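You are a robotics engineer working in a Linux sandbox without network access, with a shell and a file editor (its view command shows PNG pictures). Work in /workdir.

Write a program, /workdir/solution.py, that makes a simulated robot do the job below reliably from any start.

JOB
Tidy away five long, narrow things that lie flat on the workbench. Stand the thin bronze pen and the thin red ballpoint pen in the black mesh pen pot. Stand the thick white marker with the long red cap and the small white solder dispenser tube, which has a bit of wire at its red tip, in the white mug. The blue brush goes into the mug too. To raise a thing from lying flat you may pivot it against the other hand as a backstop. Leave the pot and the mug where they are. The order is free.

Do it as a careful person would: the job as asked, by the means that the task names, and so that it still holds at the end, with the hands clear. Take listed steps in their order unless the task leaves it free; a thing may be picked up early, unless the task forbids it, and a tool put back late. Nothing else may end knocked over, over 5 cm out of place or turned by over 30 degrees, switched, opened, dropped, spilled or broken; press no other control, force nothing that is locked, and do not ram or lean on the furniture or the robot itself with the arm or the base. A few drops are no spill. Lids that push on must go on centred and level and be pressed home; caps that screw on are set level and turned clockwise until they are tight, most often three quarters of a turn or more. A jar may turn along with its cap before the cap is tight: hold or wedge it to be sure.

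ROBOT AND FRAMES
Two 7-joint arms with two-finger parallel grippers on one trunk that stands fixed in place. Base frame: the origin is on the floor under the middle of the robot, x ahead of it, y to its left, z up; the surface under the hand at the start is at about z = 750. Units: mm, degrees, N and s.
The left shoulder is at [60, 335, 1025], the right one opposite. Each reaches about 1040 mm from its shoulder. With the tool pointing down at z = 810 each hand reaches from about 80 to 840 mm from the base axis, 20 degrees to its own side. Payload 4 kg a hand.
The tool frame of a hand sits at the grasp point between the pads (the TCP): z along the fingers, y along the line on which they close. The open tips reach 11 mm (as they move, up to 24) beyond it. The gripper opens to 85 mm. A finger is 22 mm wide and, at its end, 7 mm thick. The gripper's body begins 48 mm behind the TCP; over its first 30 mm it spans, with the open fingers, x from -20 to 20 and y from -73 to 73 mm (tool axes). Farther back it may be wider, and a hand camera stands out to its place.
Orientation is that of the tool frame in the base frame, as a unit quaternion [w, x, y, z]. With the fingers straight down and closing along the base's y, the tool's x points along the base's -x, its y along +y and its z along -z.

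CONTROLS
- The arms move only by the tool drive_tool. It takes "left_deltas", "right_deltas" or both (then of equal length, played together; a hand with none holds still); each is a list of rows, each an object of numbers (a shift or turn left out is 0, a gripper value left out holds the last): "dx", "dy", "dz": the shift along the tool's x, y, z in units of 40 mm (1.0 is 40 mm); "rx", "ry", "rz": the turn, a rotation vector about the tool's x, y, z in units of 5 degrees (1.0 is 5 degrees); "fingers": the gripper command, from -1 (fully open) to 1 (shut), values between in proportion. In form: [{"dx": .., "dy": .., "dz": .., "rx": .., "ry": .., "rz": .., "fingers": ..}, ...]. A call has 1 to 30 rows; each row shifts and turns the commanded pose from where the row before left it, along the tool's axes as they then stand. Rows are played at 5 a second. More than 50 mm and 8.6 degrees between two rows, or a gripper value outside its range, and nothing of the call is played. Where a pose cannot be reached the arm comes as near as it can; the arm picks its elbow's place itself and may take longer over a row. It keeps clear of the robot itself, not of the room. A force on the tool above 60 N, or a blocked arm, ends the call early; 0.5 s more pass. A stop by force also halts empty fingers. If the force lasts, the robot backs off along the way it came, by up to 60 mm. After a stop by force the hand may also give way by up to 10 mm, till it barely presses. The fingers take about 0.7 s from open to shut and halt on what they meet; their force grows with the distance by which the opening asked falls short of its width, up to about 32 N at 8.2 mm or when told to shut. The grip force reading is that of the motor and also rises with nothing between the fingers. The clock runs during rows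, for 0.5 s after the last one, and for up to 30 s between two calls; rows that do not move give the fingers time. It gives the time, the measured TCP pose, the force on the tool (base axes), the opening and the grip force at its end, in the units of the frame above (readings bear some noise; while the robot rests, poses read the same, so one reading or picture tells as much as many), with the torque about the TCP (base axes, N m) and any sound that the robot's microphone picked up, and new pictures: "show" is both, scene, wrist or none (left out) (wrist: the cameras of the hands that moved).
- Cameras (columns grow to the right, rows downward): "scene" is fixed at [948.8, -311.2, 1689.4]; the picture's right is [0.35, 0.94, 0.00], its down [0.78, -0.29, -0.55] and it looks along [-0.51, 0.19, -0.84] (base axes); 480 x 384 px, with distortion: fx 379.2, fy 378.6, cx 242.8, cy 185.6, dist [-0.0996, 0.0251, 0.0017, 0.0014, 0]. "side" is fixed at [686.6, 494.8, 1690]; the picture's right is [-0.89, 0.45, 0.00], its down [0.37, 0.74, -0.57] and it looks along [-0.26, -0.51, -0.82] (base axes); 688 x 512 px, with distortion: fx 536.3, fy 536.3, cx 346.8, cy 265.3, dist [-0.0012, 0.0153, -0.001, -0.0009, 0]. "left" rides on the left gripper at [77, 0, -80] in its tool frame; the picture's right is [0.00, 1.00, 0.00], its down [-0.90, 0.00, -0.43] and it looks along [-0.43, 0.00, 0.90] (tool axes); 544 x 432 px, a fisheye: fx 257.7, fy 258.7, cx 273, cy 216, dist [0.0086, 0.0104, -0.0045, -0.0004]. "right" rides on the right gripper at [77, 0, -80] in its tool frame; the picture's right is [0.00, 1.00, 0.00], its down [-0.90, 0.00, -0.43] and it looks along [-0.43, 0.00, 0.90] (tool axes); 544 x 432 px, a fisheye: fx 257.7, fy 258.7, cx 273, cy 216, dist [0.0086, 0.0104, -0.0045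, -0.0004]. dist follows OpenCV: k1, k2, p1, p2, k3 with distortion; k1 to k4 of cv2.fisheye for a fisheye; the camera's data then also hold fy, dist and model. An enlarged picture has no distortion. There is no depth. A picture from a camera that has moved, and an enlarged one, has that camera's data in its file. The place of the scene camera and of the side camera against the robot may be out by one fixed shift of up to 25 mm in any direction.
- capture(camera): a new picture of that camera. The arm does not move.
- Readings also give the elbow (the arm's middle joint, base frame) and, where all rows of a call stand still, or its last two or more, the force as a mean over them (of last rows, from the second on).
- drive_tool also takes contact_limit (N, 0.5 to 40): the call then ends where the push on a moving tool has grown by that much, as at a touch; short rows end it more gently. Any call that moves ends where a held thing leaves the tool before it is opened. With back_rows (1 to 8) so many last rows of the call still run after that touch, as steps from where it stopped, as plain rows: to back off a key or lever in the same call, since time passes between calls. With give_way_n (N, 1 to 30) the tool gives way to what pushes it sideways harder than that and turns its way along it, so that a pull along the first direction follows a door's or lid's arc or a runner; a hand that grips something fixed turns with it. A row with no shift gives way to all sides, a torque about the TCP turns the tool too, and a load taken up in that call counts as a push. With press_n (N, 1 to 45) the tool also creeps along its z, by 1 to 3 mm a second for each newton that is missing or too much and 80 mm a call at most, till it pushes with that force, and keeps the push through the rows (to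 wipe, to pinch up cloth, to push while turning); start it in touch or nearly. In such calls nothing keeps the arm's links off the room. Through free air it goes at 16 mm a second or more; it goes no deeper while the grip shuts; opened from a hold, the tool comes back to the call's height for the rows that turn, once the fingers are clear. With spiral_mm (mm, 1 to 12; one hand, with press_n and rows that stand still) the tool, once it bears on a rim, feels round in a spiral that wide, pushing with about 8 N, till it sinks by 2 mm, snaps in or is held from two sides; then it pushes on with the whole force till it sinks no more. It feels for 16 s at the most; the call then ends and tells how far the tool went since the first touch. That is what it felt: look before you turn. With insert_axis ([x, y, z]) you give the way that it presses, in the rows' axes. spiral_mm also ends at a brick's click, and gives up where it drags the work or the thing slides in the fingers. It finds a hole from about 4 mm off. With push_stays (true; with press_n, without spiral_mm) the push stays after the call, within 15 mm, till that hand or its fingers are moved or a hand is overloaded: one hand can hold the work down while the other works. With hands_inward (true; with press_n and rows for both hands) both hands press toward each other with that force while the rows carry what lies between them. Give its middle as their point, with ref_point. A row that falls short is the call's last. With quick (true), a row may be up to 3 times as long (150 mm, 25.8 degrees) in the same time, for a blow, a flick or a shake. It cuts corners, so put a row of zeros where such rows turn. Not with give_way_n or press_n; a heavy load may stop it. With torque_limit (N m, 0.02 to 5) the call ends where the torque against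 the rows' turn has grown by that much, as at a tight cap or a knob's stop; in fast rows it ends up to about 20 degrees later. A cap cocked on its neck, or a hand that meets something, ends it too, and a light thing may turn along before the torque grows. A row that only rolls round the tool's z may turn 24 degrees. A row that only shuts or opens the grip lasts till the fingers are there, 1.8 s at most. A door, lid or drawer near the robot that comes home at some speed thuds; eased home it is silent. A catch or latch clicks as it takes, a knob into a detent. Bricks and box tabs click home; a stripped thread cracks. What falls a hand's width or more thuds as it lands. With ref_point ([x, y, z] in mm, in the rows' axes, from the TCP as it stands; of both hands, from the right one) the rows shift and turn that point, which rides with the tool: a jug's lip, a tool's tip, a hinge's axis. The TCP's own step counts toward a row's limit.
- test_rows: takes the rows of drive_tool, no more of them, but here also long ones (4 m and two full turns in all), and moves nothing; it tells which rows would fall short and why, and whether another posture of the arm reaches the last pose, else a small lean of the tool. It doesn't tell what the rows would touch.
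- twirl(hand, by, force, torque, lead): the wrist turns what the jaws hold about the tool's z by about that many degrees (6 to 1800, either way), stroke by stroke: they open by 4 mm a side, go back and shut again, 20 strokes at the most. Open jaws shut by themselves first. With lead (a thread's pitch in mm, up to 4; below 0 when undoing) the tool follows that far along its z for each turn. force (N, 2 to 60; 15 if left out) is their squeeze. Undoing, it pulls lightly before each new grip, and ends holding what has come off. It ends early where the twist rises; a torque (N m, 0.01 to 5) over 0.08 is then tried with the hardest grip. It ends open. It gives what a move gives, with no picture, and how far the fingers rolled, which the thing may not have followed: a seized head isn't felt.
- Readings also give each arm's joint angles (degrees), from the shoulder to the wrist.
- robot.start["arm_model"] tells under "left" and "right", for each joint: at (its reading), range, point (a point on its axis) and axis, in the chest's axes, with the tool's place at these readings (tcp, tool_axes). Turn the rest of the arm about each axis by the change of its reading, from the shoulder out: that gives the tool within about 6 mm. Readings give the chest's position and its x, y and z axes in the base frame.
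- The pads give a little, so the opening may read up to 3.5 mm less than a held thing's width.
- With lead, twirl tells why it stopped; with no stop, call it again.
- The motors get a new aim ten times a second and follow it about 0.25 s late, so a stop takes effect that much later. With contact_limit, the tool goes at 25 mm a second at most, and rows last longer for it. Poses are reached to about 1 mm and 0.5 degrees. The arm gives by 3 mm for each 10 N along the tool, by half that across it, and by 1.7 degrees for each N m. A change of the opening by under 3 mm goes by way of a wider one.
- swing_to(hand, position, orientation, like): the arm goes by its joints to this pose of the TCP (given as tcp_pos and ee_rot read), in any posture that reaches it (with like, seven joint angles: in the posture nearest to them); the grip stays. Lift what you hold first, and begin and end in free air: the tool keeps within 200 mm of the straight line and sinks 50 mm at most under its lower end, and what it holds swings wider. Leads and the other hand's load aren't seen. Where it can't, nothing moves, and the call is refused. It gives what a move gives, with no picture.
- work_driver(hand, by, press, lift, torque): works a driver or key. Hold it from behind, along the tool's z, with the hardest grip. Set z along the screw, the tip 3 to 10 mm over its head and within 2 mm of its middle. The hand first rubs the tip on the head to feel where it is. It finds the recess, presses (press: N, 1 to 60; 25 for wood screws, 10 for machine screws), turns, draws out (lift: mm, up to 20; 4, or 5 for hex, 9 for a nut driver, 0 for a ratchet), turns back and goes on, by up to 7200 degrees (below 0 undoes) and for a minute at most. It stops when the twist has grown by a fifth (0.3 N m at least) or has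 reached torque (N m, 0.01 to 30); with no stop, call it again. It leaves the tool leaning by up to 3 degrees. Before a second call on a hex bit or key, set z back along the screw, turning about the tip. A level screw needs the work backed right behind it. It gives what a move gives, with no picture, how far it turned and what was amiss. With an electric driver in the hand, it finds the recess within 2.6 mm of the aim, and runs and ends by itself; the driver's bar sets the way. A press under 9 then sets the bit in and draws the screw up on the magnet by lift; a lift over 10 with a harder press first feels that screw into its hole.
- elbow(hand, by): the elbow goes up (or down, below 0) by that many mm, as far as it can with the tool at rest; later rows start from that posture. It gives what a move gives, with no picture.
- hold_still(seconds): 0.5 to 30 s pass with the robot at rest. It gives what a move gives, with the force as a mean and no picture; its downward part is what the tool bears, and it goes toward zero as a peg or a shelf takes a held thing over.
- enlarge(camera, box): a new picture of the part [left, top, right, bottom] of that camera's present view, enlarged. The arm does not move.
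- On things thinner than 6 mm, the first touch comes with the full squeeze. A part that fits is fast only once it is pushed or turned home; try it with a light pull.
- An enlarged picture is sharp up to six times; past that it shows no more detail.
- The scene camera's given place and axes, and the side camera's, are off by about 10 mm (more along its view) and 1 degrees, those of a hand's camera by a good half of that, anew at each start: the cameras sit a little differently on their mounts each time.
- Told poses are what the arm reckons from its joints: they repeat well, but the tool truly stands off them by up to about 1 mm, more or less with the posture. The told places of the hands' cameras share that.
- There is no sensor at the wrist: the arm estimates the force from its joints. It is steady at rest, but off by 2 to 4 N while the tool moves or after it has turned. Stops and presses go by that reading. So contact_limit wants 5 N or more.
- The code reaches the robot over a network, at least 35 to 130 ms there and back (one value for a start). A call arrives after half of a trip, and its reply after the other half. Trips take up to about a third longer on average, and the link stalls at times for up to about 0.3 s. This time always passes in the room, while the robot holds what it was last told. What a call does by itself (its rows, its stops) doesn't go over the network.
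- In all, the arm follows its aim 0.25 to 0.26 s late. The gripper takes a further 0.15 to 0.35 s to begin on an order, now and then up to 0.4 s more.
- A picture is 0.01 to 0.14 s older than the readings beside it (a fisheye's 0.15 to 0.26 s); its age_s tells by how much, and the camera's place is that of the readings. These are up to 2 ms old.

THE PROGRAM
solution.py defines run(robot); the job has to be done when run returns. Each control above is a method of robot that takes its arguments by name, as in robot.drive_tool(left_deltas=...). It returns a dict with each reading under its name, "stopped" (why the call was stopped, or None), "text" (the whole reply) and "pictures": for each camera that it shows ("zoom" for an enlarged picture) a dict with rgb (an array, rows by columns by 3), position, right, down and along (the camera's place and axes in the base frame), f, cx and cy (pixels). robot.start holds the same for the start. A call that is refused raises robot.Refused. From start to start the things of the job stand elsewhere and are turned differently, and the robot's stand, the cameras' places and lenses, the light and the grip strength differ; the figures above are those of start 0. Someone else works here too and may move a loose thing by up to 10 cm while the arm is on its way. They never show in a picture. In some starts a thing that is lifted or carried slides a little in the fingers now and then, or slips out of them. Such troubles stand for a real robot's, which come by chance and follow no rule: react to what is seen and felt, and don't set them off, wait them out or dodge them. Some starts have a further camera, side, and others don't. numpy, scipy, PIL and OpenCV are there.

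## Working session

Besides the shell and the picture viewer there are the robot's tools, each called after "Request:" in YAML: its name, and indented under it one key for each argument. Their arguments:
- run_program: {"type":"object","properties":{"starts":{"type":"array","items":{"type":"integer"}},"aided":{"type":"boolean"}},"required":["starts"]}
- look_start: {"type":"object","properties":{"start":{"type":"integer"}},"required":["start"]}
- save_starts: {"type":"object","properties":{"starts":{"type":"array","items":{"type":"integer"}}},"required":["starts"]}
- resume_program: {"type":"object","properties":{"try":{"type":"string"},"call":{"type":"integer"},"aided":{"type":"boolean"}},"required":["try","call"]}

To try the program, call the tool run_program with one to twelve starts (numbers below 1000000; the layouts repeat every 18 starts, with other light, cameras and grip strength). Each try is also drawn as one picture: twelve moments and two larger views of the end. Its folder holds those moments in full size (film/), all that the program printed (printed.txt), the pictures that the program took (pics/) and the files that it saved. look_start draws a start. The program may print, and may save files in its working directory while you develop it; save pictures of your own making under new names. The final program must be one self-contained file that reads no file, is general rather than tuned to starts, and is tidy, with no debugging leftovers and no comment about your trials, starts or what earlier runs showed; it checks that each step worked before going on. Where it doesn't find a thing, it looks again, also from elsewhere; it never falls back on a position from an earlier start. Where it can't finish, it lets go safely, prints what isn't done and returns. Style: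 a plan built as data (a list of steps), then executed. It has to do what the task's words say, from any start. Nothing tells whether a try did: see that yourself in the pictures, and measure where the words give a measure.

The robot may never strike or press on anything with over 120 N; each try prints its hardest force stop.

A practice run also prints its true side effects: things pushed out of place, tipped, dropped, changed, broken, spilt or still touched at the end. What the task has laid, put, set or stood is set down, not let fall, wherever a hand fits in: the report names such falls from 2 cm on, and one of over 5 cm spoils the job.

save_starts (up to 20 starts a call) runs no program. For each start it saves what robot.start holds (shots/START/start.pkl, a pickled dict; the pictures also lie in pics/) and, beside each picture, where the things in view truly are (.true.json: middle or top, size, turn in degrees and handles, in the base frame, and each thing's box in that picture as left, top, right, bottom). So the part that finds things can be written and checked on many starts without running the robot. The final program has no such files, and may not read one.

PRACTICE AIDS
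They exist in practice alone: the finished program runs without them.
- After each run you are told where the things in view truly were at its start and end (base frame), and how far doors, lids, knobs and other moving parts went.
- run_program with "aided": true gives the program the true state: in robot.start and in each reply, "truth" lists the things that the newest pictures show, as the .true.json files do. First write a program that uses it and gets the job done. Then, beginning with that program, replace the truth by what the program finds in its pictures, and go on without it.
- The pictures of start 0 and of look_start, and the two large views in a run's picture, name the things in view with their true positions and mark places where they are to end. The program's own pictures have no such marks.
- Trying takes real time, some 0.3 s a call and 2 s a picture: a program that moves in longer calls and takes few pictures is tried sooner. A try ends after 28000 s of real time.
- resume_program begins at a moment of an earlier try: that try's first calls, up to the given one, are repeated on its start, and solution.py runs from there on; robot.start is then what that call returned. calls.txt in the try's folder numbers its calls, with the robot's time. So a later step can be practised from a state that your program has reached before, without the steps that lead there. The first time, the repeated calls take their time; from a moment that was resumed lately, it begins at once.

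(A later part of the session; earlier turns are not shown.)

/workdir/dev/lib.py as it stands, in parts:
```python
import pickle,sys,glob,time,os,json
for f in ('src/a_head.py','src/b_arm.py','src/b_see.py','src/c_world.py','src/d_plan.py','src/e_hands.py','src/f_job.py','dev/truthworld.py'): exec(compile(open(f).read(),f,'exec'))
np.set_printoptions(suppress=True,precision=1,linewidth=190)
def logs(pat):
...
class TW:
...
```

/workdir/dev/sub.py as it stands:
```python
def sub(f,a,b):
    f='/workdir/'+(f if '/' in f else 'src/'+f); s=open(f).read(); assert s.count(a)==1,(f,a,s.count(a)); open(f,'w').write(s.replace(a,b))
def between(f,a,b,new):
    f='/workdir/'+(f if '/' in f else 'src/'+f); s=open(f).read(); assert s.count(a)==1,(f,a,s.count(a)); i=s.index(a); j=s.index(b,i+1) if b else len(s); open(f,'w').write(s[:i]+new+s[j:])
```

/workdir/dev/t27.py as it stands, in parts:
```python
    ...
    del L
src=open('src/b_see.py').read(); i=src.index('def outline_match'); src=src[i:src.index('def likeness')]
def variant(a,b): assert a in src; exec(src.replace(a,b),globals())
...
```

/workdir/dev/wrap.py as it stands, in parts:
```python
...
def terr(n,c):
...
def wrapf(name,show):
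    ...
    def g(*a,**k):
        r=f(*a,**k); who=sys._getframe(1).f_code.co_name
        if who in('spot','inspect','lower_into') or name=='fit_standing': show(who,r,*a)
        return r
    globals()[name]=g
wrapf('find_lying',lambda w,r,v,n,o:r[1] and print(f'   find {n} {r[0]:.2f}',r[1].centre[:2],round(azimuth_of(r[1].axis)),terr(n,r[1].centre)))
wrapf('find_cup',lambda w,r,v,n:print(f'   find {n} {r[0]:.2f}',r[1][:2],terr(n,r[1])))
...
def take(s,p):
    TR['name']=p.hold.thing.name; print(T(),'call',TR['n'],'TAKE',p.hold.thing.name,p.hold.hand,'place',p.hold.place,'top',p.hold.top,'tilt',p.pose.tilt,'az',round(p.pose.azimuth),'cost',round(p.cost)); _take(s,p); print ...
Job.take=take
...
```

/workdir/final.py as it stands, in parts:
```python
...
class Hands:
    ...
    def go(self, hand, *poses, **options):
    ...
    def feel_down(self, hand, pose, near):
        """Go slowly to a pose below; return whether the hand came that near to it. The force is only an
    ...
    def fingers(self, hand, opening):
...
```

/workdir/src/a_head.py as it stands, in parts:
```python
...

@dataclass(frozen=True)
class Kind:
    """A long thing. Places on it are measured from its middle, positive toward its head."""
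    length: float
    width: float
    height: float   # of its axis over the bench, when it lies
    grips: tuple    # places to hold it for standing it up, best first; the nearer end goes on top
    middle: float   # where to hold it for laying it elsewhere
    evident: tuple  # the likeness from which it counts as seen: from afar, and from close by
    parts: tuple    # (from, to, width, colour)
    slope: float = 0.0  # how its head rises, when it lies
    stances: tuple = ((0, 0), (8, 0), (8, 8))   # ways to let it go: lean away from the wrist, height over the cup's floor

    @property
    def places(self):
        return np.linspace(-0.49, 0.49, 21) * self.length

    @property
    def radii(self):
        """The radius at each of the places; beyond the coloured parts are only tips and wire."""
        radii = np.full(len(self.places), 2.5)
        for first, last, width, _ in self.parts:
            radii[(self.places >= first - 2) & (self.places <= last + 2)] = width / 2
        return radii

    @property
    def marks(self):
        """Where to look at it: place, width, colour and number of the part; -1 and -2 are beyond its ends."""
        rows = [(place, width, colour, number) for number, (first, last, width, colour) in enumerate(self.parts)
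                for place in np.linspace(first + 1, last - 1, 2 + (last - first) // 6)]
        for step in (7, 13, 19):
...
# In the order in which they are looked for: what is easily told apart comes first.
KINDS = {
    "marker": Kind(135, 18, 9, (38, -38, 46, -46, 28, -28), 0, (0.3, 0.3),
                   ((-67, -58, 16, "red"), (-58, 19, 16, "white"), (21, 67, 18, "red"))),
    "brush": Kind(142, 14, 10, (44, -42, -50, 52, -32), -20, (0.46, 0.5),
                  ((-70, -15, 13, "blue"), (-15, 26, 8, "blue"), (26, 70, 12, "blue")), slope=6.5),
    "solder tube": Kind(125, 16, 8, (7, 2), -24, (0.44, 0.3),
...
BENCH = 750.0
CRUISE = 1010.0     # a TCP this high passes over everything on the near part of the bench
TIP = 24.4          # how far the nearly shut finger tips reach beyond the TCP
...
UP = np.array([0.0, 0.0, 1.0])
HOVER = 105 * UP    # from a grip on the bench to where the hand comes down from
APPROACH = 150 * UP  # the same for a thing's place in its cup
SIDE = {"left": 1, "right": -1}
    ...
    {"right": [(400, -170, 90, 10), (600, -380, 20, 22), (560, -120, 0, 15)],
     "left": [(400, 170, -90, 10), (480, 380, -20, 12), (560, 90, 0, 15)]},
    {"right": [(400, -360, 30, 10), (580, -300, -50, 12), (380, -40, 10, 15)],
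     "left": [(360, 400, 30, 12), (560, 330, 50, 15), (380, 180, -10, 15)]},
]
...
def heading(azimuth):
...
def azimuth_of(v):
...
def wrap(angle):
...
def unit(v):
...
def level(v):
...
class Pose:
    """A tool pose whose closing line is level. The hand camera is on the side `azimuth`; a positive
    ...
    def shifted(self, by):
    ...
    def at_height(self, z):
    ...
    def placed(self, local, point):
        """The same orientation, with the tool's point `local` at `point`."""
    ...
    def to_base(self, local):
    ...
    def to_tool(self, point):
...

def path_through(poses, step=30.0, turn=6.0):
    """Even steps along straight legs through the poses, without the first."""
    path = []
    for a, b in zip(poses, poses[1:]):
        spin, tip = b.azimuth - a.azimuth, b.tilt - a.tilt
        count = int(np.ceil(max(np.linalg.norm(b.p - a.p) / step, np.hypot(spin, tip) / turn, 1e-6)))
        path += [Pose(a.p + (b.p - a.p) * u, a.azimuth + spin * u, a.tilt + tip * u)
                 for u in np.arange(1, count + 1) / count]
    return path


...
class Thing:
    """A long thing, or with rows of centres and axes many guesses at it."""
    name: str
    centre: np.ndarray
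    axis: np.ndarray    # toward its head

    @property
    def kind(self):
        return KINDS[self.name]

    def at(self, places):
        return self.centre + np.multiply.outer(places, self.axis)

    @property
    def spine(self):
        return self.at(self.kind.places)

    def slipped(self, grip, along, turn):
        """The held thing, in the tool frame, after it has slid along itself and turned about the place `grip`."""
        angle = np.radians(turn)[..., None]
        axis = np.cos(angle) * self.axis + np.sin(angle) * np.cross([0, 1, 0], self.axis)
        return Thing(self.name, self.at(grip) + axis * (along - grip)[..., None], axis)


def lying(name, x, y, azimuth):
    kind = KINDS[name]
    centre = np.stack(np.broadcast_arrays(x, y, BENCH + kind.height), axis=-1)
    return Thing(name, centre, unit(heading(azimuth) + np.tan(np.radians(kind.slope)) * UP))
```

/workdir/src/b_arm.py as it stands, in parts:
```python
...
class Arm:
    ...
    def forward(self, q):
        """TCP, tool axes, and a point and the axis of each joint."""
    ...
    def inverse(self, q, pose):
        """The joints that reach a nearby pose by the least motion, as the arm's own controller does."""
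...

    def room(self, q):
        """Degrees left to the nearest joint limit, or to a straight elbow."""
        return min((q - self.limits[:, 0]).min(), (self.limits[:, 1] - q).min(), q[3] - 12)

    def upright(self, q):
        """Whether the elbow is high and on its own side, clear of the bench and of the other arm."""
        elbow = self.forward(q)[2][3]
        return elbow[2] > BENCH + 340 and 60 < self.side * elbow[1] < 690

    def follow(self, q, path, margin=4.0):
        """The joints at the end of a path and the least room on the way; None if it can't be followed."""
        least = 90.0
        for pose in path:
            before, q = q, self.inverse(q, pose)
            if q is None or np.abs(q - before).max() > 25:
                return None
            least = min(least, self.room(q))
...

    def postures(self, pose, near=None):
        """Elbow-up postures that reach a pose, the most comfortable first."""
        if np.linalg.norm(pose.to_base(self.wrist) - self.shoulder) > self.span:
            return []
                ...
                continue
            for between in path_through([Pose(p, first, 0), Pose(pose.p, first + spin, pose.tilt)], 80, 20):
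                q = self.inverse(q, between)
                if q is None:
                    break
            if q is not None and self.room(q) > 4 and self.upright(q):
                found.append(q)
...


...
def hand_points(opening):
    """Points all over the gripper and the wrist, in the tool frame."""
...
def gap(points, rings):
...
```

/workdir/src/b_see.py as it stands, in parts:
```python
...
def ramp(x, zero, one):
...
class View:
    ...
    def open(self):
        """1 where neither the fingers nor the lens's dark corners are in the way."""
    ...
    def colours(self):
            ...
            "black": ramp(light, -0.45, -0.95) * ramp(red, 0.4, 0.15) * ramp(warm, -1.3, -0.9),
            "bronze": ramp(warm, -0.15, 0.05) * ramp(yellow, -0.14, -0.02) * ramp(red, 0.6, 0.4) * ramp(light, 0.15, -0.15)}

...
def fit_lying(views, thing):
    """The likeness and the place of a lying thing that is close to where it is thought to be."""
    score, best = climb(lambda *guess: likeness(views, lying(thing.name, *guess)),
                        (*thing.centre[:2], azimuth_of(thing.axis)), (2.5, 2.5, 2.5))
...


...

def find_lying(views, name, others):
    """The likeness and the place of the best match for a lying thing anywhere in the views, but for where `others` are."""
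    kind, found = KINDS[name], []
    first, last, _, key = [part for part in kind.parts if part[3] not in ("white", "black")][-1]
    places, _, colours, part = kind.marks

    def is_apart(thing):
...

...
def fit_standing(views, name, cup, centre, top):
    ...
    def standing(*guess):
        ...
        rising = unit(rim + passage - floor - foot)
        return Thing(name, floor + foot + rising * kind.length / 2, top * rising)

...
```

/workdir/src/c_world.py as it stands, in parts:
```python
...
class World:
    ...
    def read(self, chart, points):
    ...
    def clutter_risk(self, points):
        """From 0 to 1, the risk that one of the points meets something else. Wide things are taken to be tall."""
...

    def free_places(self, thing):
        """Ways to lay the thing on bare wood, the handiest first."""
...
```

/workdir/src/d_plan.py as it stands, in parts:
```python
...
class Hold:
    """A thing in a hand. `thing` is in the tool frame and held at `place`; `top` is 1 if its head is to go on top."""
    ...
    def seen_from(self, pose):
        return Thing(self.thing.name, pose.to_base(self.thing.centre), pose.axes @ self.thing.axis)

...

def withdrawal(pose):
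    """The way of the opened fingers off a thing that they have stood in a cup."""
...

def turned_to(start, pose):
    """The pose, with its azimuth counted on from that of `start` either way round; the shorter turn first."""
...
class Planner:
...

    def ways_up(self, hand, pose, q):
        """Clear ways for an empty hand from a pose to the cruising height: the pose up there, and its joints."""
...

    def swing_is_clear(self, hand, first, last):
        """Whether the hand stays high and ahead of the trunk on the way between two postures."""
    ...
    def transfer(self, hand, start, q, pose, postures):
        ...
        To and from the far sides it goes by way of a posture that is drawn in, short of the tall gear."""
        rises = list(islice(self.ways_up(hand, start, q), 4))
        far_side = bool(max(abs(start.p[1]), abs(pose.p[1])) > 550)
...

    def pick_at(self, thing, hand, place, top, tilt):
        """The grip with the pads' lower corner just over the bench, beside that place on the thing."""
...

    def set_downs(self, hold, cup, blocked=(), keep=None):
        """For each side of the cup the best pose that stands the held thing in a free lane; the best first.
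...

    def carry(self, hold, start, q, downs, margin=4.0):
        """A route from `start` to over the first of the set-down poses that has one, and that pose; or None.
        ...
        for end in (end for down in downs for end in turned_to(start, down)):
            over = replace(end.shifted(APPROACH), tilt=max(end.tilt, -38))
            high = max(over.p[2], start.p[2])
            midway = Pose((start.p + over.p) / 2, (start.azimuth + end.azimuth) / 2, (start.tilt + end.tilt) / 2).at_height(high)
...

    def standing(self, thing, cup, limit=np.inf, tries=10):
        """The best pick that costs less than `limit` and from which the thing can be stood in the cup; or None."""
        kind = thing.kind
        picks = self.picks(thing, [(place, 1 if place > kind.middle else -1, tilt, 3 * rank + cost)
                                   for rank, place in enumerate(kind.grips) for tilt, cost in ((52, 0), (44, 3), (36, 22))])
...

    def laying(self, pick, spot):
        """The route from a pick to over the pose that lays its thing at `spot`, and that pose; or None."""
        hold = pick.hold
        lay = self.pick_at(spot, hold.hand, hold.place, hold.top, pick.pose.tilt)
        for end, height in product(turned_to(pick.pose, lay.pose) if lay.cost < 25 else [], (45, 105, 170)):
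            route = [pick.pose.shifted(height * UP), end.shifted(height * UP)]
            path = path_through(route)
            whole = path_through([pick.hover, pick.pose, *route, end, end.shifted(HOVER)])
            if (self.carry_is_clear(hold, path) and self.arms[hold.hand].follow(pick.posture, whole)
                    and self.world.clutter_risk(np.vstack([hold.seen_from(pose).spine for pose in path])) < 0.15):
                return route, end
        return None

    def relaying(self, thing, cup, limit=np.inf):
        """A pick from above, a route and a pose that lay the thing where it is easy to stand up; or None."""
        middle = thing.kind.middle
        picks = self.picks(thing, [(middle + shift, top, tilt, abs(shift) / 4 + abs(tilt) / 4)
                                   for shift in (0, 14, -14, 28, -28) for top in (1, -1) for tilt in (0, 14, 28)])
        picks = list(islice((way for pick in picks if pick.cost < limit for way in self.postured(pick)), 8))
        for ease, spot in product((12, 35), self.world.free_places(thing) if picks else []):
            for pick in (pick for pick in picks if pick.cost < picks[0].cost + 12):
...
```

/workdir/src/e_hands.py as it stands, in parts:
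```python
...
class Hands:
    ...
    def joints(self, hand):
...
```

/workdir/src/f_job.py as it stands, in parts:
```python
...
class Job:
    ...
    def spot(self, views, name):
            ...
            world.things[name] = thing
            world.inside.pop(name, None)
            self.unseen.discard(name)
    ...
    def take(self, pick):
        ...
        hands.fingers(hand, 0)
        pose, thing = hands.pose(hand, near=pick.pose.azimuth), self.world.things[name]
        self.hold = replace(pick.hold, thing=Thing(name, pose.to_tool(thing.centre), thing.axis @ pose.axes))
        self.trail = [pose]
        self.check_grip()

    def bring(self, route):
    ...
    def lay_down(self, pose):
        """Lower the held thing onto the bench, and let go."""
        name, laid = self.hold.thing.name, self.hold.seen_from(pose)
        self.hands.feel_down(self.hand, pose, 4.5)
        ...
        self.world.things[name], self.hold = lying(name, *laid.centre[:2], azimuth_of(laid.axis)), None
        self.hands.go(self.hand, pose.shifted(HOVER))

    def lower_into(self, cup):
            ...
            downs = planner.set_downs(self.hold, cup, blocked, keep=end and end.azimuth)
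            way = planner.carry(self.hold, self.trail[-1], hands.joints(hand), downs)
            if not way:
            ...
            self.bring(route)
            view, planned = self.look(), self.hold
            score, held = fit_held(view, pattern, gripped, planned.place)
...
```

```bash
cd /workdir; export OMP_NUM_THREADS=1; cp -r src src_v3; python - <<'E'
exec(open('/workdir/dev/sub.py').read())
# --- kinds with attitudes
sub('a_head.py','''    """A long thing. Places on it are measured from its middle, positive toward its head."""
''','''    """A long thing as it lies. Places on it are measured from its middle, positive toward its head."""
    name: str
''')
between('a_head.py','KINDS = {','@dataclass','''KINDS = {kind.name: kind for kind in (
    Kind("marker", 135, 18, 9, (38, -38, 46, -46, 28, -28), 0, (0.3, 0.3),
         ((-67, -58, 16, "red"), (-58, 19, 16, "white"), (21, 67, 18, "red"))),
    Kind("brush", 142, 14, 10, (44, -42, -50, 52, -32), -20, (0.45, 0.5),
         ((-70, -15, 13, "blue"), (-15, 26, 8, "blue"), (26, 70, 12, "blue")), slope=6.5),
    Kind("solder tube", 125, 16, 8, (7, 2), -24, (0.44, 0.3),
         ((-62, -24, 16, "white"), (-24, 13, 16, "white"), (13, 20, 11, "red")), stances=((8, 0), (14, 0), (14, 5), (14, 10))),
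    Kind("red pen", 142, 10, 5, (-36, 36, -45, 44, -26, 26), 0, (0.36, 0.26),
         ((-62, -22, 10, "red"), (-22, 18, 10, "red"), (18, 52, 10, "black"))),
    Kind("bronze pen", 130, 10, 5, (32, -32, 40, -24, 24), 0, (0.38, 0.22),
         ((-62, -20, 10, "bronze"), (-20, 20, 10, "bronze"), (20, 62, 10, "bronze"))))}

# The brush may also lie on its side or on its back.
ROLLED = [replace(KINDS["brush"], width=10, height=6.5, slope=0, grips=(-42, -50, -32),
                  parts=((-70, -15, 8, "blue"), (-15, 26, 6, "blue"), (26, 70, 5, "blue"))),
          replace(KINDS["brush"], height=4, slope=0, parts=((-70, -15, 13, "blue"), (-15, 28, 8, "blue"), (32, 66, 12, "bristle")))]


''')
sub('a_head.py','''    name: str
    centre: np.ndarray
    axis: np.ndarray    # toward its head

    @property
    def kind(self):
        return KINDS[self.name]
''','''    kind: Kind
    centre: np.ndarray
    axis: np.ndarray    # toward its head

    @property
    def name(self):
        return self.kind.name
''')
sub('a_head.py','return Thing(self.name, self.at(grip)','return Thing(self.kind, self.at(grip)')
sub('a_head.py','''def lying(name, x, y, azimuth):
    kind = KINDS[name]
''','''def lying(kind, x, y, azimuth):
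''')
sub('a_head.py','return Thing(name, centre, unit(heading','return Thing(kind, centre, unit(heading')
sub('a_head.py','''"left": [(400, 170, -90, 10), (480, 380, -20, 12), (560, 90, 0, 15)]},''','''"left": [(370, 190, -80, 8), (390, 450, -40, 2), (590, 370, 40, 4), (570, 110, -10, 12)]},''')
sub('a_head.py','''"left": [(360, 400, 30, 12), (560, 330, 50, 15), (380, 180, -10, 15)]},''','''"left": [(400, 340, 30, 12), (520, 260, -60, 8), (380, 140, -10, 15)]},''')
s=open('src/b_see.py').read().replace('lying(thing.name,','lying(thing.kind,').replace('lying(name,','lying(kind,').replace('return Thing(name, floor','return Thing(kind, floor'); open('src/b_see.py','w').write(s)
sub('b_see.py','def find_lying(views, name, others):','def find_lying(views, kind, others):')
sub('b_see.py','''    kind, found = KINDS[name], []
    first, last, _, key = [part for part in kind.parts if part[3] not in ("white", "black")][-1]
    places, _, colours, part = kind.marks
''','''    first, last, _, key = [part for part in kind.parts if part[3] in ("red", "blue", "bronze")][-1]
    (places, _, colours, part), found = kind.marks, []
''')
sub('b_see.py','''            "bronze": ramp(''','''            "bristle": ramp(warm, -0.5, -0.3) * ramp(red, 0.15, 0) * ramp(light, 0.1, -0.15),
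            "bronze": ramp(''')
s=open('src/c_world.py').read().replace('lying(thing.name,','lying(thing.kind,'); open('src/c_world.py','w').write(s)
sub('c_world.py','''    def free_places(self, thing):''','''    def spill_risk(self, points, cup):
        """From 0 to 1, the harm if a thing fell at each point: off the bench, into a cup other than `cup`, or on clutter."""
        risks = [ramp(points[..., 0] - self.edge, 70, 10), 0.4 * (self.read(self.bulk, points) > 0)]
        risks += [ramp(np.linalg.norm(level(points - centre), axis=-1), 95, 55) for name, centre in self.cups.items() if name != cup]
        return np.max(risks, axis=0)

    def free_places(self, thing):''')
# --- arm: the elbow counts in the room
between('b_arm.py','    def room(self, q):','    def postures(','''    def room(self, q):
        """Degrees left to the nearest joint limit or to a straight elbow; less where the elbow is low or far to a side."""
        _, y, z = self.forward(q)[2][3] * [1, self.side, 1]
        return min((q - self.limits[:, 0]).min(), (self.limits[:, 1] - q).min(), q[3] - 12,
                   (z - BENCH - 300) / 8, (y - 25) / 8, (750 - y) / 12)

    def follow(self, q, path, margin=4.0):
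        """The joints at the end of a path; None if it can't be followed with that much room, or what it has at the start."""
        margin = min(margin, self.room(q) - 0.5)
        for pose in path:
            before, q = q, self.inverse(q, pose)
            if q is None or np.abs(q - before).max() > 25 or self.room(q) < margin:
                return None
        return q

''')
sub('b_arm.py','if q is not None and self.room(q) > 4 and self.upright(q):','if q is not None and self.room(q) > 4:')
# --- planner
between('d_plan.py','''        return Thing(self.thing.name, pose.to_base''','def withdrawal','''        return Thing(self.thing.kind, pose.to_base(self.thing.centre), pose.axes @ self.thing.axis)


@dataclass(frozen=True)
class Pick:
    hold: Hold
    pose: Pose
    cost: float
    offset: float   # of the open fingers, to one side of the thing
    posture: np.ndarray = None  # the joints at the hover pose

    @property
    def hover(self):
        return self.pose.shifted(HOVER)


def held_in(pose, thing):
    """The thing in the tool frame, once the fingers have centred it."""
    return Thing(thing.kind, pose.to_tool(thing.centre) * [1, 0, 1], unit(thing.axis @ pose.axes * [1, 0, 1]))


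''')
sub('a_head.py','''    @property
    def places(self):''','''    @property
    def open_width(self):
        return self.width + 18

    @property
    def release_width(self):
        return self.width + 7

    @property
    def places(self):''')
import re
for f in ('d_plan.py','f_job.py'):
    s=open('src/'+f).read(); s=re.sub(r'(open_width|release_width)\(([a-z.]*thing)\.name\)',r'\2.kind.\1',s); open('src/'+f,'w').write(s)
between('d_plan.py','    def ways_up(','    def swing_is_clear','''    def ways_up(self, hand, pose, q, margin=4.0):
        """Clear ways for an empty hand from a pose to the cruising height: the pose up there, and its joints."""
        arm, rings = self.arms[hand], self.world.rings()
        inward = unit(level(arm.shoulder - pose.p))
        if pose.p[2] > CRUISE - 25:
            yield pose, q
        for pull, share, rise in product((0, 70), (1, 0.5, 0), (0, 60)):
            high = Pose(pose.at_height(max(pose.p[2], CRUISE + rise)).p + pull * inward, pose.azimuth, share * pose.tilt)
            path = path_through([pose, high])
            reached = arm.follow(q, path, margin)
            if reached is not None and (share == 1 and not pull or all(gap(step.to_base(hand_points(40)), rings) > 5 for step in path)):
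                yield high, reached

''')
sub('d_plan.py','''        rises = list(islice(self.ways_up(hand, start, q), 4))''','''        rises = list(islice(self.ways_up(hand, start, q), 4)) or list(self.ways_up(hand, start, q, margin=-20))''')
between('d_plan.py','    def pick_at(','    def set_downs(','''    def pick_at(self, thing, hand, place, top, tilt, offset=0.0):
        """The grip with the pads' lower corner just over the bench, beside that place on the thing."""
        corner = level(thing.at(place)) + (BENCH + 0.8) * UP
        pose = Pose(corner, azimuth_of(-top * thing.axis), tilt).placed(np.array([-11.0, offset, TIP]), corner)
        points = pose.to_base(hand_points(thing.kind.open_width))
        clear = gap(points, self.world.rings(without=thing.name))
        cost = np.inf if clear < 2 else 2 * max(0, 14 - clear) + 8 * max(0, 5 - clear) + 100 * self.world.clutter_risk(points)
        return Pick(Hold(hand, held_in(pose, thing), place, top), pose, cost + 2 * abs(offset), offset)

    def picks(self, thing, choices):
        """Grips that are clear and in reach, the best first, from (place, top, tilt, offset, cost) choices."""
        found = []
        for *choice, cost in choices:
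            pick = self.pick_at(thing, None, *choice)
            cost += 10 * sum(np.linalg.norm(pose.p - pick.pose.p) < 6 for pose in self.failed)
            for hand, side in SIDE.items():
                across = max(0, -side * thing.centre[1])
                if np.isfinite(pick.cost) and across < 260:
                    found.append(replace(pick, hold=replace(pick.hold, hand=hand), cost=pick.cost + cost + across / 15))
        return sorted(found, key=lambda pick: pick.cost)

    def postured(self, pick):
        """The pick in each posture from which the arm gets down to the thing, and up to the cruising height."""
        hand, arm = pick.hold.hand, self.arms[pick.hold.hand]
        return [replace(pick, posture=q) for q in arm.postures(pick.hover)[:4]
                if arm.follow(q, path_through([pick.hover, pick.pose])) is not None and next(self.ways_up(hand, pick.hover, q), None)]

    def can_carry(self, hold, q, poses, after, margin=4.0):
        """Whether the arm can carry its thing clear of the cups and the other things, and then go on through `after`."""
        path, kind, rings = path_through(poses), hold.thing.kind, self.world.rings(without=hold.thing.name)
        if self.arms[hold.hand].follow(q, path + path_through([poses[-1], *after]), margin) is None:
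            return False
        for pose in path:
            spine, points = hold.seen_from(pose).spine, pose.to_base(hand_points(kind.open_width))
            if gap(points, rings) < 1.5 or spine[:, 2].min() < BENCH + 25 or gap(spine, rings) < kind.width / 2 - 3:
                return False
        return True

    def meets_clutter(self, hold, poses):
        points = np.vstack([hold.thing.spine, hand_points(hold.thing.kind.open_width)[::6]])
        return self.world.clutter_risk(np.vstack([pose.to_base(points) for pose in path_through(poses)])) > 0.2

    def safest(self, hold, q, poses, after, cup=None):
        """Of a way to carry a thing and the detours to its end, the one over the ground where a fall does least harm."""
        def harm(poses):
            spines = np.array([hold.seen_from(pose).spine for pose in path_through(poses)])
            return (0.02 + self.world.spill_risk(spines, cup).mean(axis=1)).sum()

        start, end, ways = poses[0], poses[-1], [poses]
        across, high = heading(azimuth_of(end.p - start.p) + 90), max(pose.p[2] for pose in poses)
        for share, side, first in product((0.45, 0.75), range(-180, 181, 45), ([start], [start, start.at_height(high)])):
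            ways.append([*first, between(start, end, share).at_height(high).shifted(side * across), end])
        return next(way for way in sorted(ways, key=harm)
                    if way is poses or (not self.meets_clutter(hold, way) and self.can_carry(hold, q, way, after)))

''')
between('d_plan.py','    def carry(self','    def standing(','''    def carry(self, hold, start, q, downs, margin):
        """A way from `start` to over the first of the set-down poses that has one, and the poses from there into
        the cup and out again; or None. At the way's end the hand's camera has the cup in view."""
        shoulder = self.arms[hold.hand].shoulder
        for end in (end for down in downs for end in turned_to(start, down)):
            over, after = replace(end.shifted(APPROACH), tilt=max(end.tilt, -38)), [end.shifted(APPROACH), end, *withdrawal(end)]
            risen = start.at_height(max(over.p[2], start.p[2]))
            midway = between(risen, over, 0.5)
            away = level(midway.p - shoulder)
            handy = midway.shifted(unit(away) * np.clip(np.linalg.norm(away), 470, 540) - away)
            near = np.linalg.norm(over.p - start.p) < 60
            for stops in [[]] * int(near) + [[handy], [midway], [risen, handy], [risen, midway]]:
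                if self.can_carry(hold, q, [start, *stops, over], after, margin):
                    return [start, *stops, over], after
        return None

''')
sub('d_plan.py','1 if place > kind.middle else -1, tilt, 3 * rank + cost)','1 if place > kind.middle else -1, tilt, 0, 3 * rank + cost)')
between('d_plan.py','    def laying(','        picks = list(islice(','''    def laying(self, pick, spot):
        """A way from a pick to over the pose that lays its thing at `spot`, and that pose; or None."""
        hold = pick.hold
        lay = self.pick_at(spot, hold.hand, hold.place, hold.top, pick.pose.tilt)
        for end, height in product(turned_to(pick.pose, lay.pose) if lay.cost < 25 else [], (45, 105, 170)):
            poses, after = [pick.pose.shifted(height * UP), end.shifted(height * UP)], [end, end.shifted(HOVER)]
            q = self.arms[hold.hand].follow(pick.posture, path_through([pick.hover, poses[0]]))
            if q is not None and self.can_carry(hold, q, poses, after) and not self.meets_clutter(hold, poses):
                return self.safest(hold, q, poses, after), end
        return None

    def relaying(self, thing, cup, limit=np.inf):
        """A pick, a way and a pose that lay the thing where it is easy to stand up; or None."""
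        kind = thing.kind
        first, last = min(kind.grips[0], kind.parts[0][0]), kind.parts[-1][1] if len(kind.grips) != 3 else 22
        picks = self.picks(thing, [(place, top, tilt, offset, abs(place - kind.middle) / 4 + tilt / 4)
                                   for place in np.linspace(first - 6, last + 6, 11) for top in (1, -1)
                                   for tilt in (0, 14, 28, 44) for offset in (0, -7, 7)
                                   if first + 4 < place - 11 * top * (tilt < 20) < last - 4])
''')
sub('a_head.py','''def path_through(poses, step=30.0, turn=6.0):
    """Even steps along straight legs through the poses, without the first."""
    path = []
    for a, b in zip(poses, poses[1:]):
        spin, tip = b.azimuth - a.azimuth, b.tilt - a.tilt
        count = int(np.ceil(max(np.linalg.norm(b.p - a.p) / step, np.hypot(spin, tip) / turn, 1e-6)))
        path += [Pose(a.p + (b.p - a.p) * u, a.azimuth + spin * u, a.tilt + tip * u)
                 for u in np.arange(1, count + 1) / count]
    return path
''','''def between(a, b, share):
    return Pose(a.p + (b.p - a.p) * share, a.azimuth + (b.azimuth - a.azimuth) * share, a.tilt + (b.tilt - a.tilt) * share)


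def path_through(poses, step=30.0, turn=6.0):
    """Even steps along straight legs through the poses, without the first."""
    path = []
    for a, b in zip(poses, poses[1:]):
        angle = np.hypot(b.azimuth - a.azimuth, b.tilt - a.tilt)
        count = int(np.ceil(max(np.linalg.norm(b.p - a.p) / step, angle / turn, 1e-6)))
        path += [between(a, b, number / count) for number in range(1, count + 1)]
    return path
''')
s=open('src/b_arm.py').read().replace('for between in path_through','for step in path_through').replace('self.inverse(q, between)','self.inverse(q, step)'); open('src/b_arm.py','w').write(s)
s=open('src/e_hands.py').read().replace('between','stop'); open('src/e_hands.py','w').write(s)
E
grep -n "stop" src/e_hands.py | tail -8; grep -n "_width\|Thing(\|lying(" src/f_job.py src/d_plan.py dev/*.py | grep -v "^dev/t[0-9]" | cut -c1-170
```

```text
53:        stopped = self.drive(hand, poses, **options)
54:        if stopped:
55:            raise Trouble(f"the {hand} hand did not get there: {stopped}")
76:            stop = first + (q - first) * u
77:            p, axes = arm.forward(stop)[:2]
78:            self.state = self.call("swing_to", hand=hand, position=p.tolist(), like=stop.tolist(),
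81:            if self.state["stopped"] or np.abs(self.joints(hand) - stop).max() > 25:
83:                raise Trouble(f"the {hand} arm did not swing as planned: {self.state['stopped']}")
src/f_job.py:70:            score, thing = find_lying(views, name, [thing for other, thing in world.things.items() if other != name])
src/f_job.py:120:        seen = fit_lying(views, fit_lying(views, known)[1])[1]
src/f_job.py:138:        hands.fingers(hand, open_width(name))
src/f_job.py:149:        self.hold = replace(pick.hold, thing=Thing(name, pose.to_tool(thing.centre), thing.axis @ pose.axes))
src/f_job.py:164:        self.hands.fingers(self.hand, open_width(name))
src/f_job.py:165:        self.world.things[name], self.hold = lying(name, *laid.centre[:2], azimuth_of(laid.axis)), None
src/f_job.py:205:        hands.fingers(hand, release_width(name))
src/f_job.py:218:            hands.fingers(hand, self.hold.thing.kind.open_width)
src/d_plan.py:21:        return Thing(self.thing.kind, pose.to_base(self.thing.centre), pose.axes @ self.thing.axis)
src/d_plan.py:39:    return Thing(thing.kind, pose.to_tool(thing.centre) * [1, 0, 1], unit(thing.axis @ pose.axes * [1, 0, 1]))
src/d_plan.py:99:        points = pose.to_base(hand_points(thing.kind.open_width))
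src/d_plan.py:128:            spine, points = hold.seen_from(pose).spine, pose.to_base(hand_points(kind.open_width))
src/d_plan.py:134:        points = np.vstack([hold.thing.spine, hand_points(hold.thing.kind.open_width)[::6]])
src/d_plan.py:154:        rings, points = self.world.rings(without=hold.thing.name), hand_points(hold.thing.kind.release_width)
dev/job_aided.py:11:    world.things[n]=Thing(n,c,ax)
dev/job_aided.py:45:        H.travel(h,pick.hover,q); H.fingers(h,open_width(n)); s.moved(s.snap(h,'hover',name=n),n)
dev/job_aided.py:60:            s.take(pick,q); H.go(h,*route); s.held(pick.hold,'relay'); H.go(h,end.shifted(8*UP)); H.drive(h,[end],step=3,contact_limit=6); H.fingers(h
dev/job_aided.py:68:        print('   end',end,'foot',(end.to_base(hold.foot)-s.world.cups[cup]).round(),'lean',round(end.tilt-hold.upright_tilt),'lane',(gaps(spine,rings
dev/job_aided.py:71:        s.held(hold,'down'); H.fingers(h,release_width(n))
dev/lib.py:34:    w.cups=dict(nxt['cups']); w.things={k:Thing(k,*v) for k,v in nxt['things'].items()}; w.inside=dict(nxt['inside'])
dev/lib.py:36:    w.cups=dict(e['cups']); w.things={k:Thing(k,*v) for k,v in e['things'].items()}; w.inside=dict(e['inside'])
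dev/lib.py:41:def hold_of(e): c,a,pl,top=e['hold']; return Hold(e['cam'],Thing(e['name'],c,a),pl,top)
dev/truthworld.py:12:            world.things[n]=lying(n,c[0],c[1],az)
dev/wrap.py:45:    k=s.world.things[p.hold.thing.name]; t=fit_lying(V,fit_lying(V,k)[1])[1]
dev/wrap.py:60:        print('   down az',round(pose.azimuth),'lean',round(pose.tilt-j.hold.upright_tilt),'foot',(pose.to_base(j.hold.foot)-j.world.cups[cup]).round(),'la
```

```bash
cd /workdir; export OMP_NUM_THREADS=1; python - <<'E'
exec(open('/workdir/dev/sub.py').read())
sub('a_head.py','''    middle: float   # where to hold it for laying it elsewhere
''','''    body: tuple     # the stretch where it can be held for laying it elsewhere
''')
for a,b in (('28, -28), 0,','28, -28), (-67, 67),'),('52, -32), -20,','52, -32), (-70, 60),'),('(7, 2), -24,','(7, 2), (-62, 20),'),('-26, 26), 0,','-26, 26), (-60, 56),'),('-24, 24), 0,','-24, 24), (-56, 56),'),('grips=(-42, -50, -32),','grips=(-42, -50, -32), body=(-70, 10),')): sub('a_head.py',a,b)
sub('d_plan.py','1 if place > kind.middle else -1','1 if place > np.mean(kind.body) else -1')
between('d_plan.py','''        kind = thing.kind
        first, last = min(''','        picks = list(islice(','''        first, last = thing.kind.body
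        picks = self.picks(thing, [(centre + 8 * top, top, tilt, offset, abs(centre - (first + last) / 2) / 4 + tilt / 4)
                                   for centre in np.linspace(first + 2, last - 2, 9) for top in (1, -1)
                                   for tilt in (0, 14, 28, 44) for offset in (0, -7, 7)])
''')
between('d_plan.py','''        path, kind, rings = path_through(poses)''','    def meets_clutter','''        path, kind, rings = path_through(poses), hold.thing.kind, self.world.rings(without=hold.thing.name)

        def spare(pose):
            spine, points = hold.seen_from(pose).spine, pose.to_base(hand_points(kind.release_width))
            return min(gap(points, rings), gap(spine, rings) - kind.width / 2, spine[:, 2].min() - BENCH - 22)

        least = min(4, spare(poses[0]) - 0.5)
        return (self.arms[hold.hand].follow(q, path + path_through([poses[-1], *after]), margin) is not None
                and all(spare(pose) > least for pose in path))

''')
sub('d_plan.py','''        """A way from `start` to over the first of the set-down poses that has one, and the poses from there into
        the cup and out again; or None. At the way's end the hand's camera has the cup in view."""''','''        """A way from `start` to over the first of the set-down poses that has one, and that pose; or None.
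        At the way's end the hand's camera has the cup in view."""''')
sub('d_plan.py','''            over, after = replace(end.shifted(APPROACH), tilt=max(end.tilt, -38)), [end.shifted(APPROACH), end, *withdrawal(end)]
''','''            over = replace(end.shifted(APPROACH), tilt=max(end.tilt, -38))
''')
sub('d_plan.py','''over], after, margin):
                    return [start, *stops, over], after''','''over], in_and_out(end), margin):
                    return [start, *stops, over], end''')
sub('d_plan.py','''def turned_to(''','''def in_and_out(pose):
    return [pose.shifted(APPROACH), pose, *withdrawal(pose)]


def turned_to(''')
between('f_job.py','''            score, thing = find_lying(views, name''','''            world.inside.pop(name''','''            others = [thing for other, thing in world.things.items() if other != name]
            fits = (find_lying(views, kind, others) for kind in (*KINDS.values(), *ROLLED) if kind.name == name)
            thing = next((thing for score, thing in fits if score > KINDS[name].evident[0] + 0.06 * (name in world.inside)), None)
            if thing is None:
                return False
            world.things[name] = thing
''')
sub('f_job.py','hold.top, pick.pose.tilt)','hold.top, pick.pose.tilt, pick.offset)')
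sub('f_job.py','''        hands.fingers(hand, open_width(name))
        self.travel''','''        hands.fingers(hand, pick.hold.thing.kind.open_width)
        self.travel''')
sub('f_job.py','''        pose, thing = hands.pose(hand, near=pick.pose.azimuth), self.world.things[name]
        self.hold = replace(pick.hold, thing=Thing(name, pose.to_tool(thing.centre), thing.axis @ pose.axes))
        self.trail = [pose]
''','''        self.trail = [hands.pose(hand, near=pick.pose.azimuth)]
        self.hold = replace(pick.hold, thing=held_in(self.trail[0], self.world.things[name]))
''')
between('f_job.py','''        name, laid = self.hold.thing.name''','''        self.hands.go(self.hand, pose.shifted(HOVER))''','''        laid = self.hold.seen_from(pose)
        self.hands.feel_down(self.hand, pose, 4.5)
        self.hands.fingers(self.hand, laid.kind.open_width)
        self.world.things[laid.name], self.hold = lying(laid.kind, *laid.centre[:2], azimuth_of(laid.axis)), None
''')
between('f_job.py','''            way = planner.carry(self.hold''','''            view, planned =''','''            start, q = self.trail[-1], hands.joints(hand)
            way = planner.carry(self.hold, start, q, downs, margin=4) or planner.carry(self.hold, start, q, downs, margin=1)
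            if not way:
                break
            poses, end = way
            self.bring(planner.safest(self.hold, q, poses, in_and_out(end), cup)[1:])
''')
sub('f_job.py','hands.fingers(hand, release_width(name))','hands.fingers(hand, self.hold.thing.kind.release_width)')
s=open('dev/wrap.py').read().replace('release_width(n)','j.hold.thing.kind.release_width').replace("lambda w,r,v,n,o:r[1] and print(f'   find {n} {r[0]:.2f}',r[1].centre[:2],round(azimuth_of(r[1].axis)),terr(n,r[1].centre))","lambda w,r,v,k,o:r[1] and print(f'   find {k.name} {r[0]:.2f} h{k.height}',r[1].centre[:2],round(azimuth_of(r[1].axis)),terr(k.name,r[1].centre))").replace("or name=='fit_standing'","or name in('fit_standing','find_lying')").replace("'place',p.hold.place,","'place',round(p.hold.place),'off',p.offset,"); open('dev/wrap.py','w').write(s)
s=open('dev/lib.py').read().replace('Thing(k,*v)','Thing(KINDS[k],*v)').replace("Thing(e['name'],c,a)","Thing(KINDS[e['name']],c,a)"); open('dev/lib.py','w').write(s)
s=open('dev/truthworld.py').read().replace('lying(n,','lying(KINDS[n],').replace('Thing(n,','Thing(KINDS[n],'); open('dev/truthworld.py','w').write(s)
E
cat > dev/t32.py <<'E'
exec(open('dev/lib.py').read())
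for pat,lo,hi in (('runs/012_start2',290,349),('runs/012_start6',250,307),('runs/012_start8',0,45),('runs/012_start12',330,400),('runs/011_start16',0,45),('runs/011_start11',0,23),('runs/011_start19',0,23)):
    name,L=next(logs(pat)); E=[e for e in L if e['tag']=='tour' and lo<=e['call']<=hi][:6]; del L
    T=TW(sum((e['truth'] for e in E),[])).things; V=[e['view'] for e in E]; out=[]
    for k in (KINDS['brush'],*ROLLED):
        s,t=find_lying(V,k,[]); s2,t2=find_lying(V,k,list(T.values())); out.append(f"{s:.2f} {t.centre[:2].round()} {azimuth_of(t.axis):.0f} / {s2:.2f} {t2.centre[:2].round()} |")
    print(name[4:],T['brush'].centre[:2] if 'brush' in T else '',*out,flush=True)
E
timeout 550 python dev/t32.py
```

```text
start2 [498.  74.] 0.33 [ 416. -407.] 87 / 0.33 [ 416. -407.] | 0.49 [492.  72.] 80 / 0.35 [ 611. -189.] | 0.32 [ 637. -188.] 50 / 0.32 [ 637. -188.] |
start6 [407. -45.] 0.35 [ 415. -408.] 87 / 0.35 [ 415. -408.] | 0.35 [411. -38.] 25 / 0.33 [ 608. -193.] | 0.21 [ 405. -407.] -94 / 0.22 [752. 576.] |
start8 [536. 460.] 0.46 [530. 458.] 19 / 0.34 [ 417. -407.] | 0.53 [533. 460.] 22 / 0.28 [ 475. -446.] | 0.25 [543. 464.] 21 / 0.25 [ 639. -189.] |
start12  0.27 [ 467. -401.] 88 / 0.27 [ 467. -401.] | 0.27 [ 459. -409.] -95 / 0.27 [ 459. -409.] | 0.17 [ 517. -446.] 176 / 0.17 [ 517. -446.] |
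start16 [546. 321.] 0.64 [548. 320.] 156 / 0.38 [ 416. -403.] | 0.54 [550. 321.] 152 / 0.32 [ 613. -183.] | 0.29 [541. 322.] 157 / 0.26 [ 635. -191.] |
start11 [531. 322.] 0.66 [528. 321.] 2 / 0.40 [ 417. -401.] | 0.56 [530. 321.] 2 / 0.37 [ 409. -406.] | 0.31 [538. 320.] 1 / 0.27 [ 639. -185.] |
start19 [479. 235.] 0.66 [478. 234.] -111 / 0.38 [ 413. -454.] | 0.63 [479. 235.] -112 / 0.35 [ 612. -234.] | 0.31 [477. 232.] -111 / 0.26 [ 638. -235.] |
```

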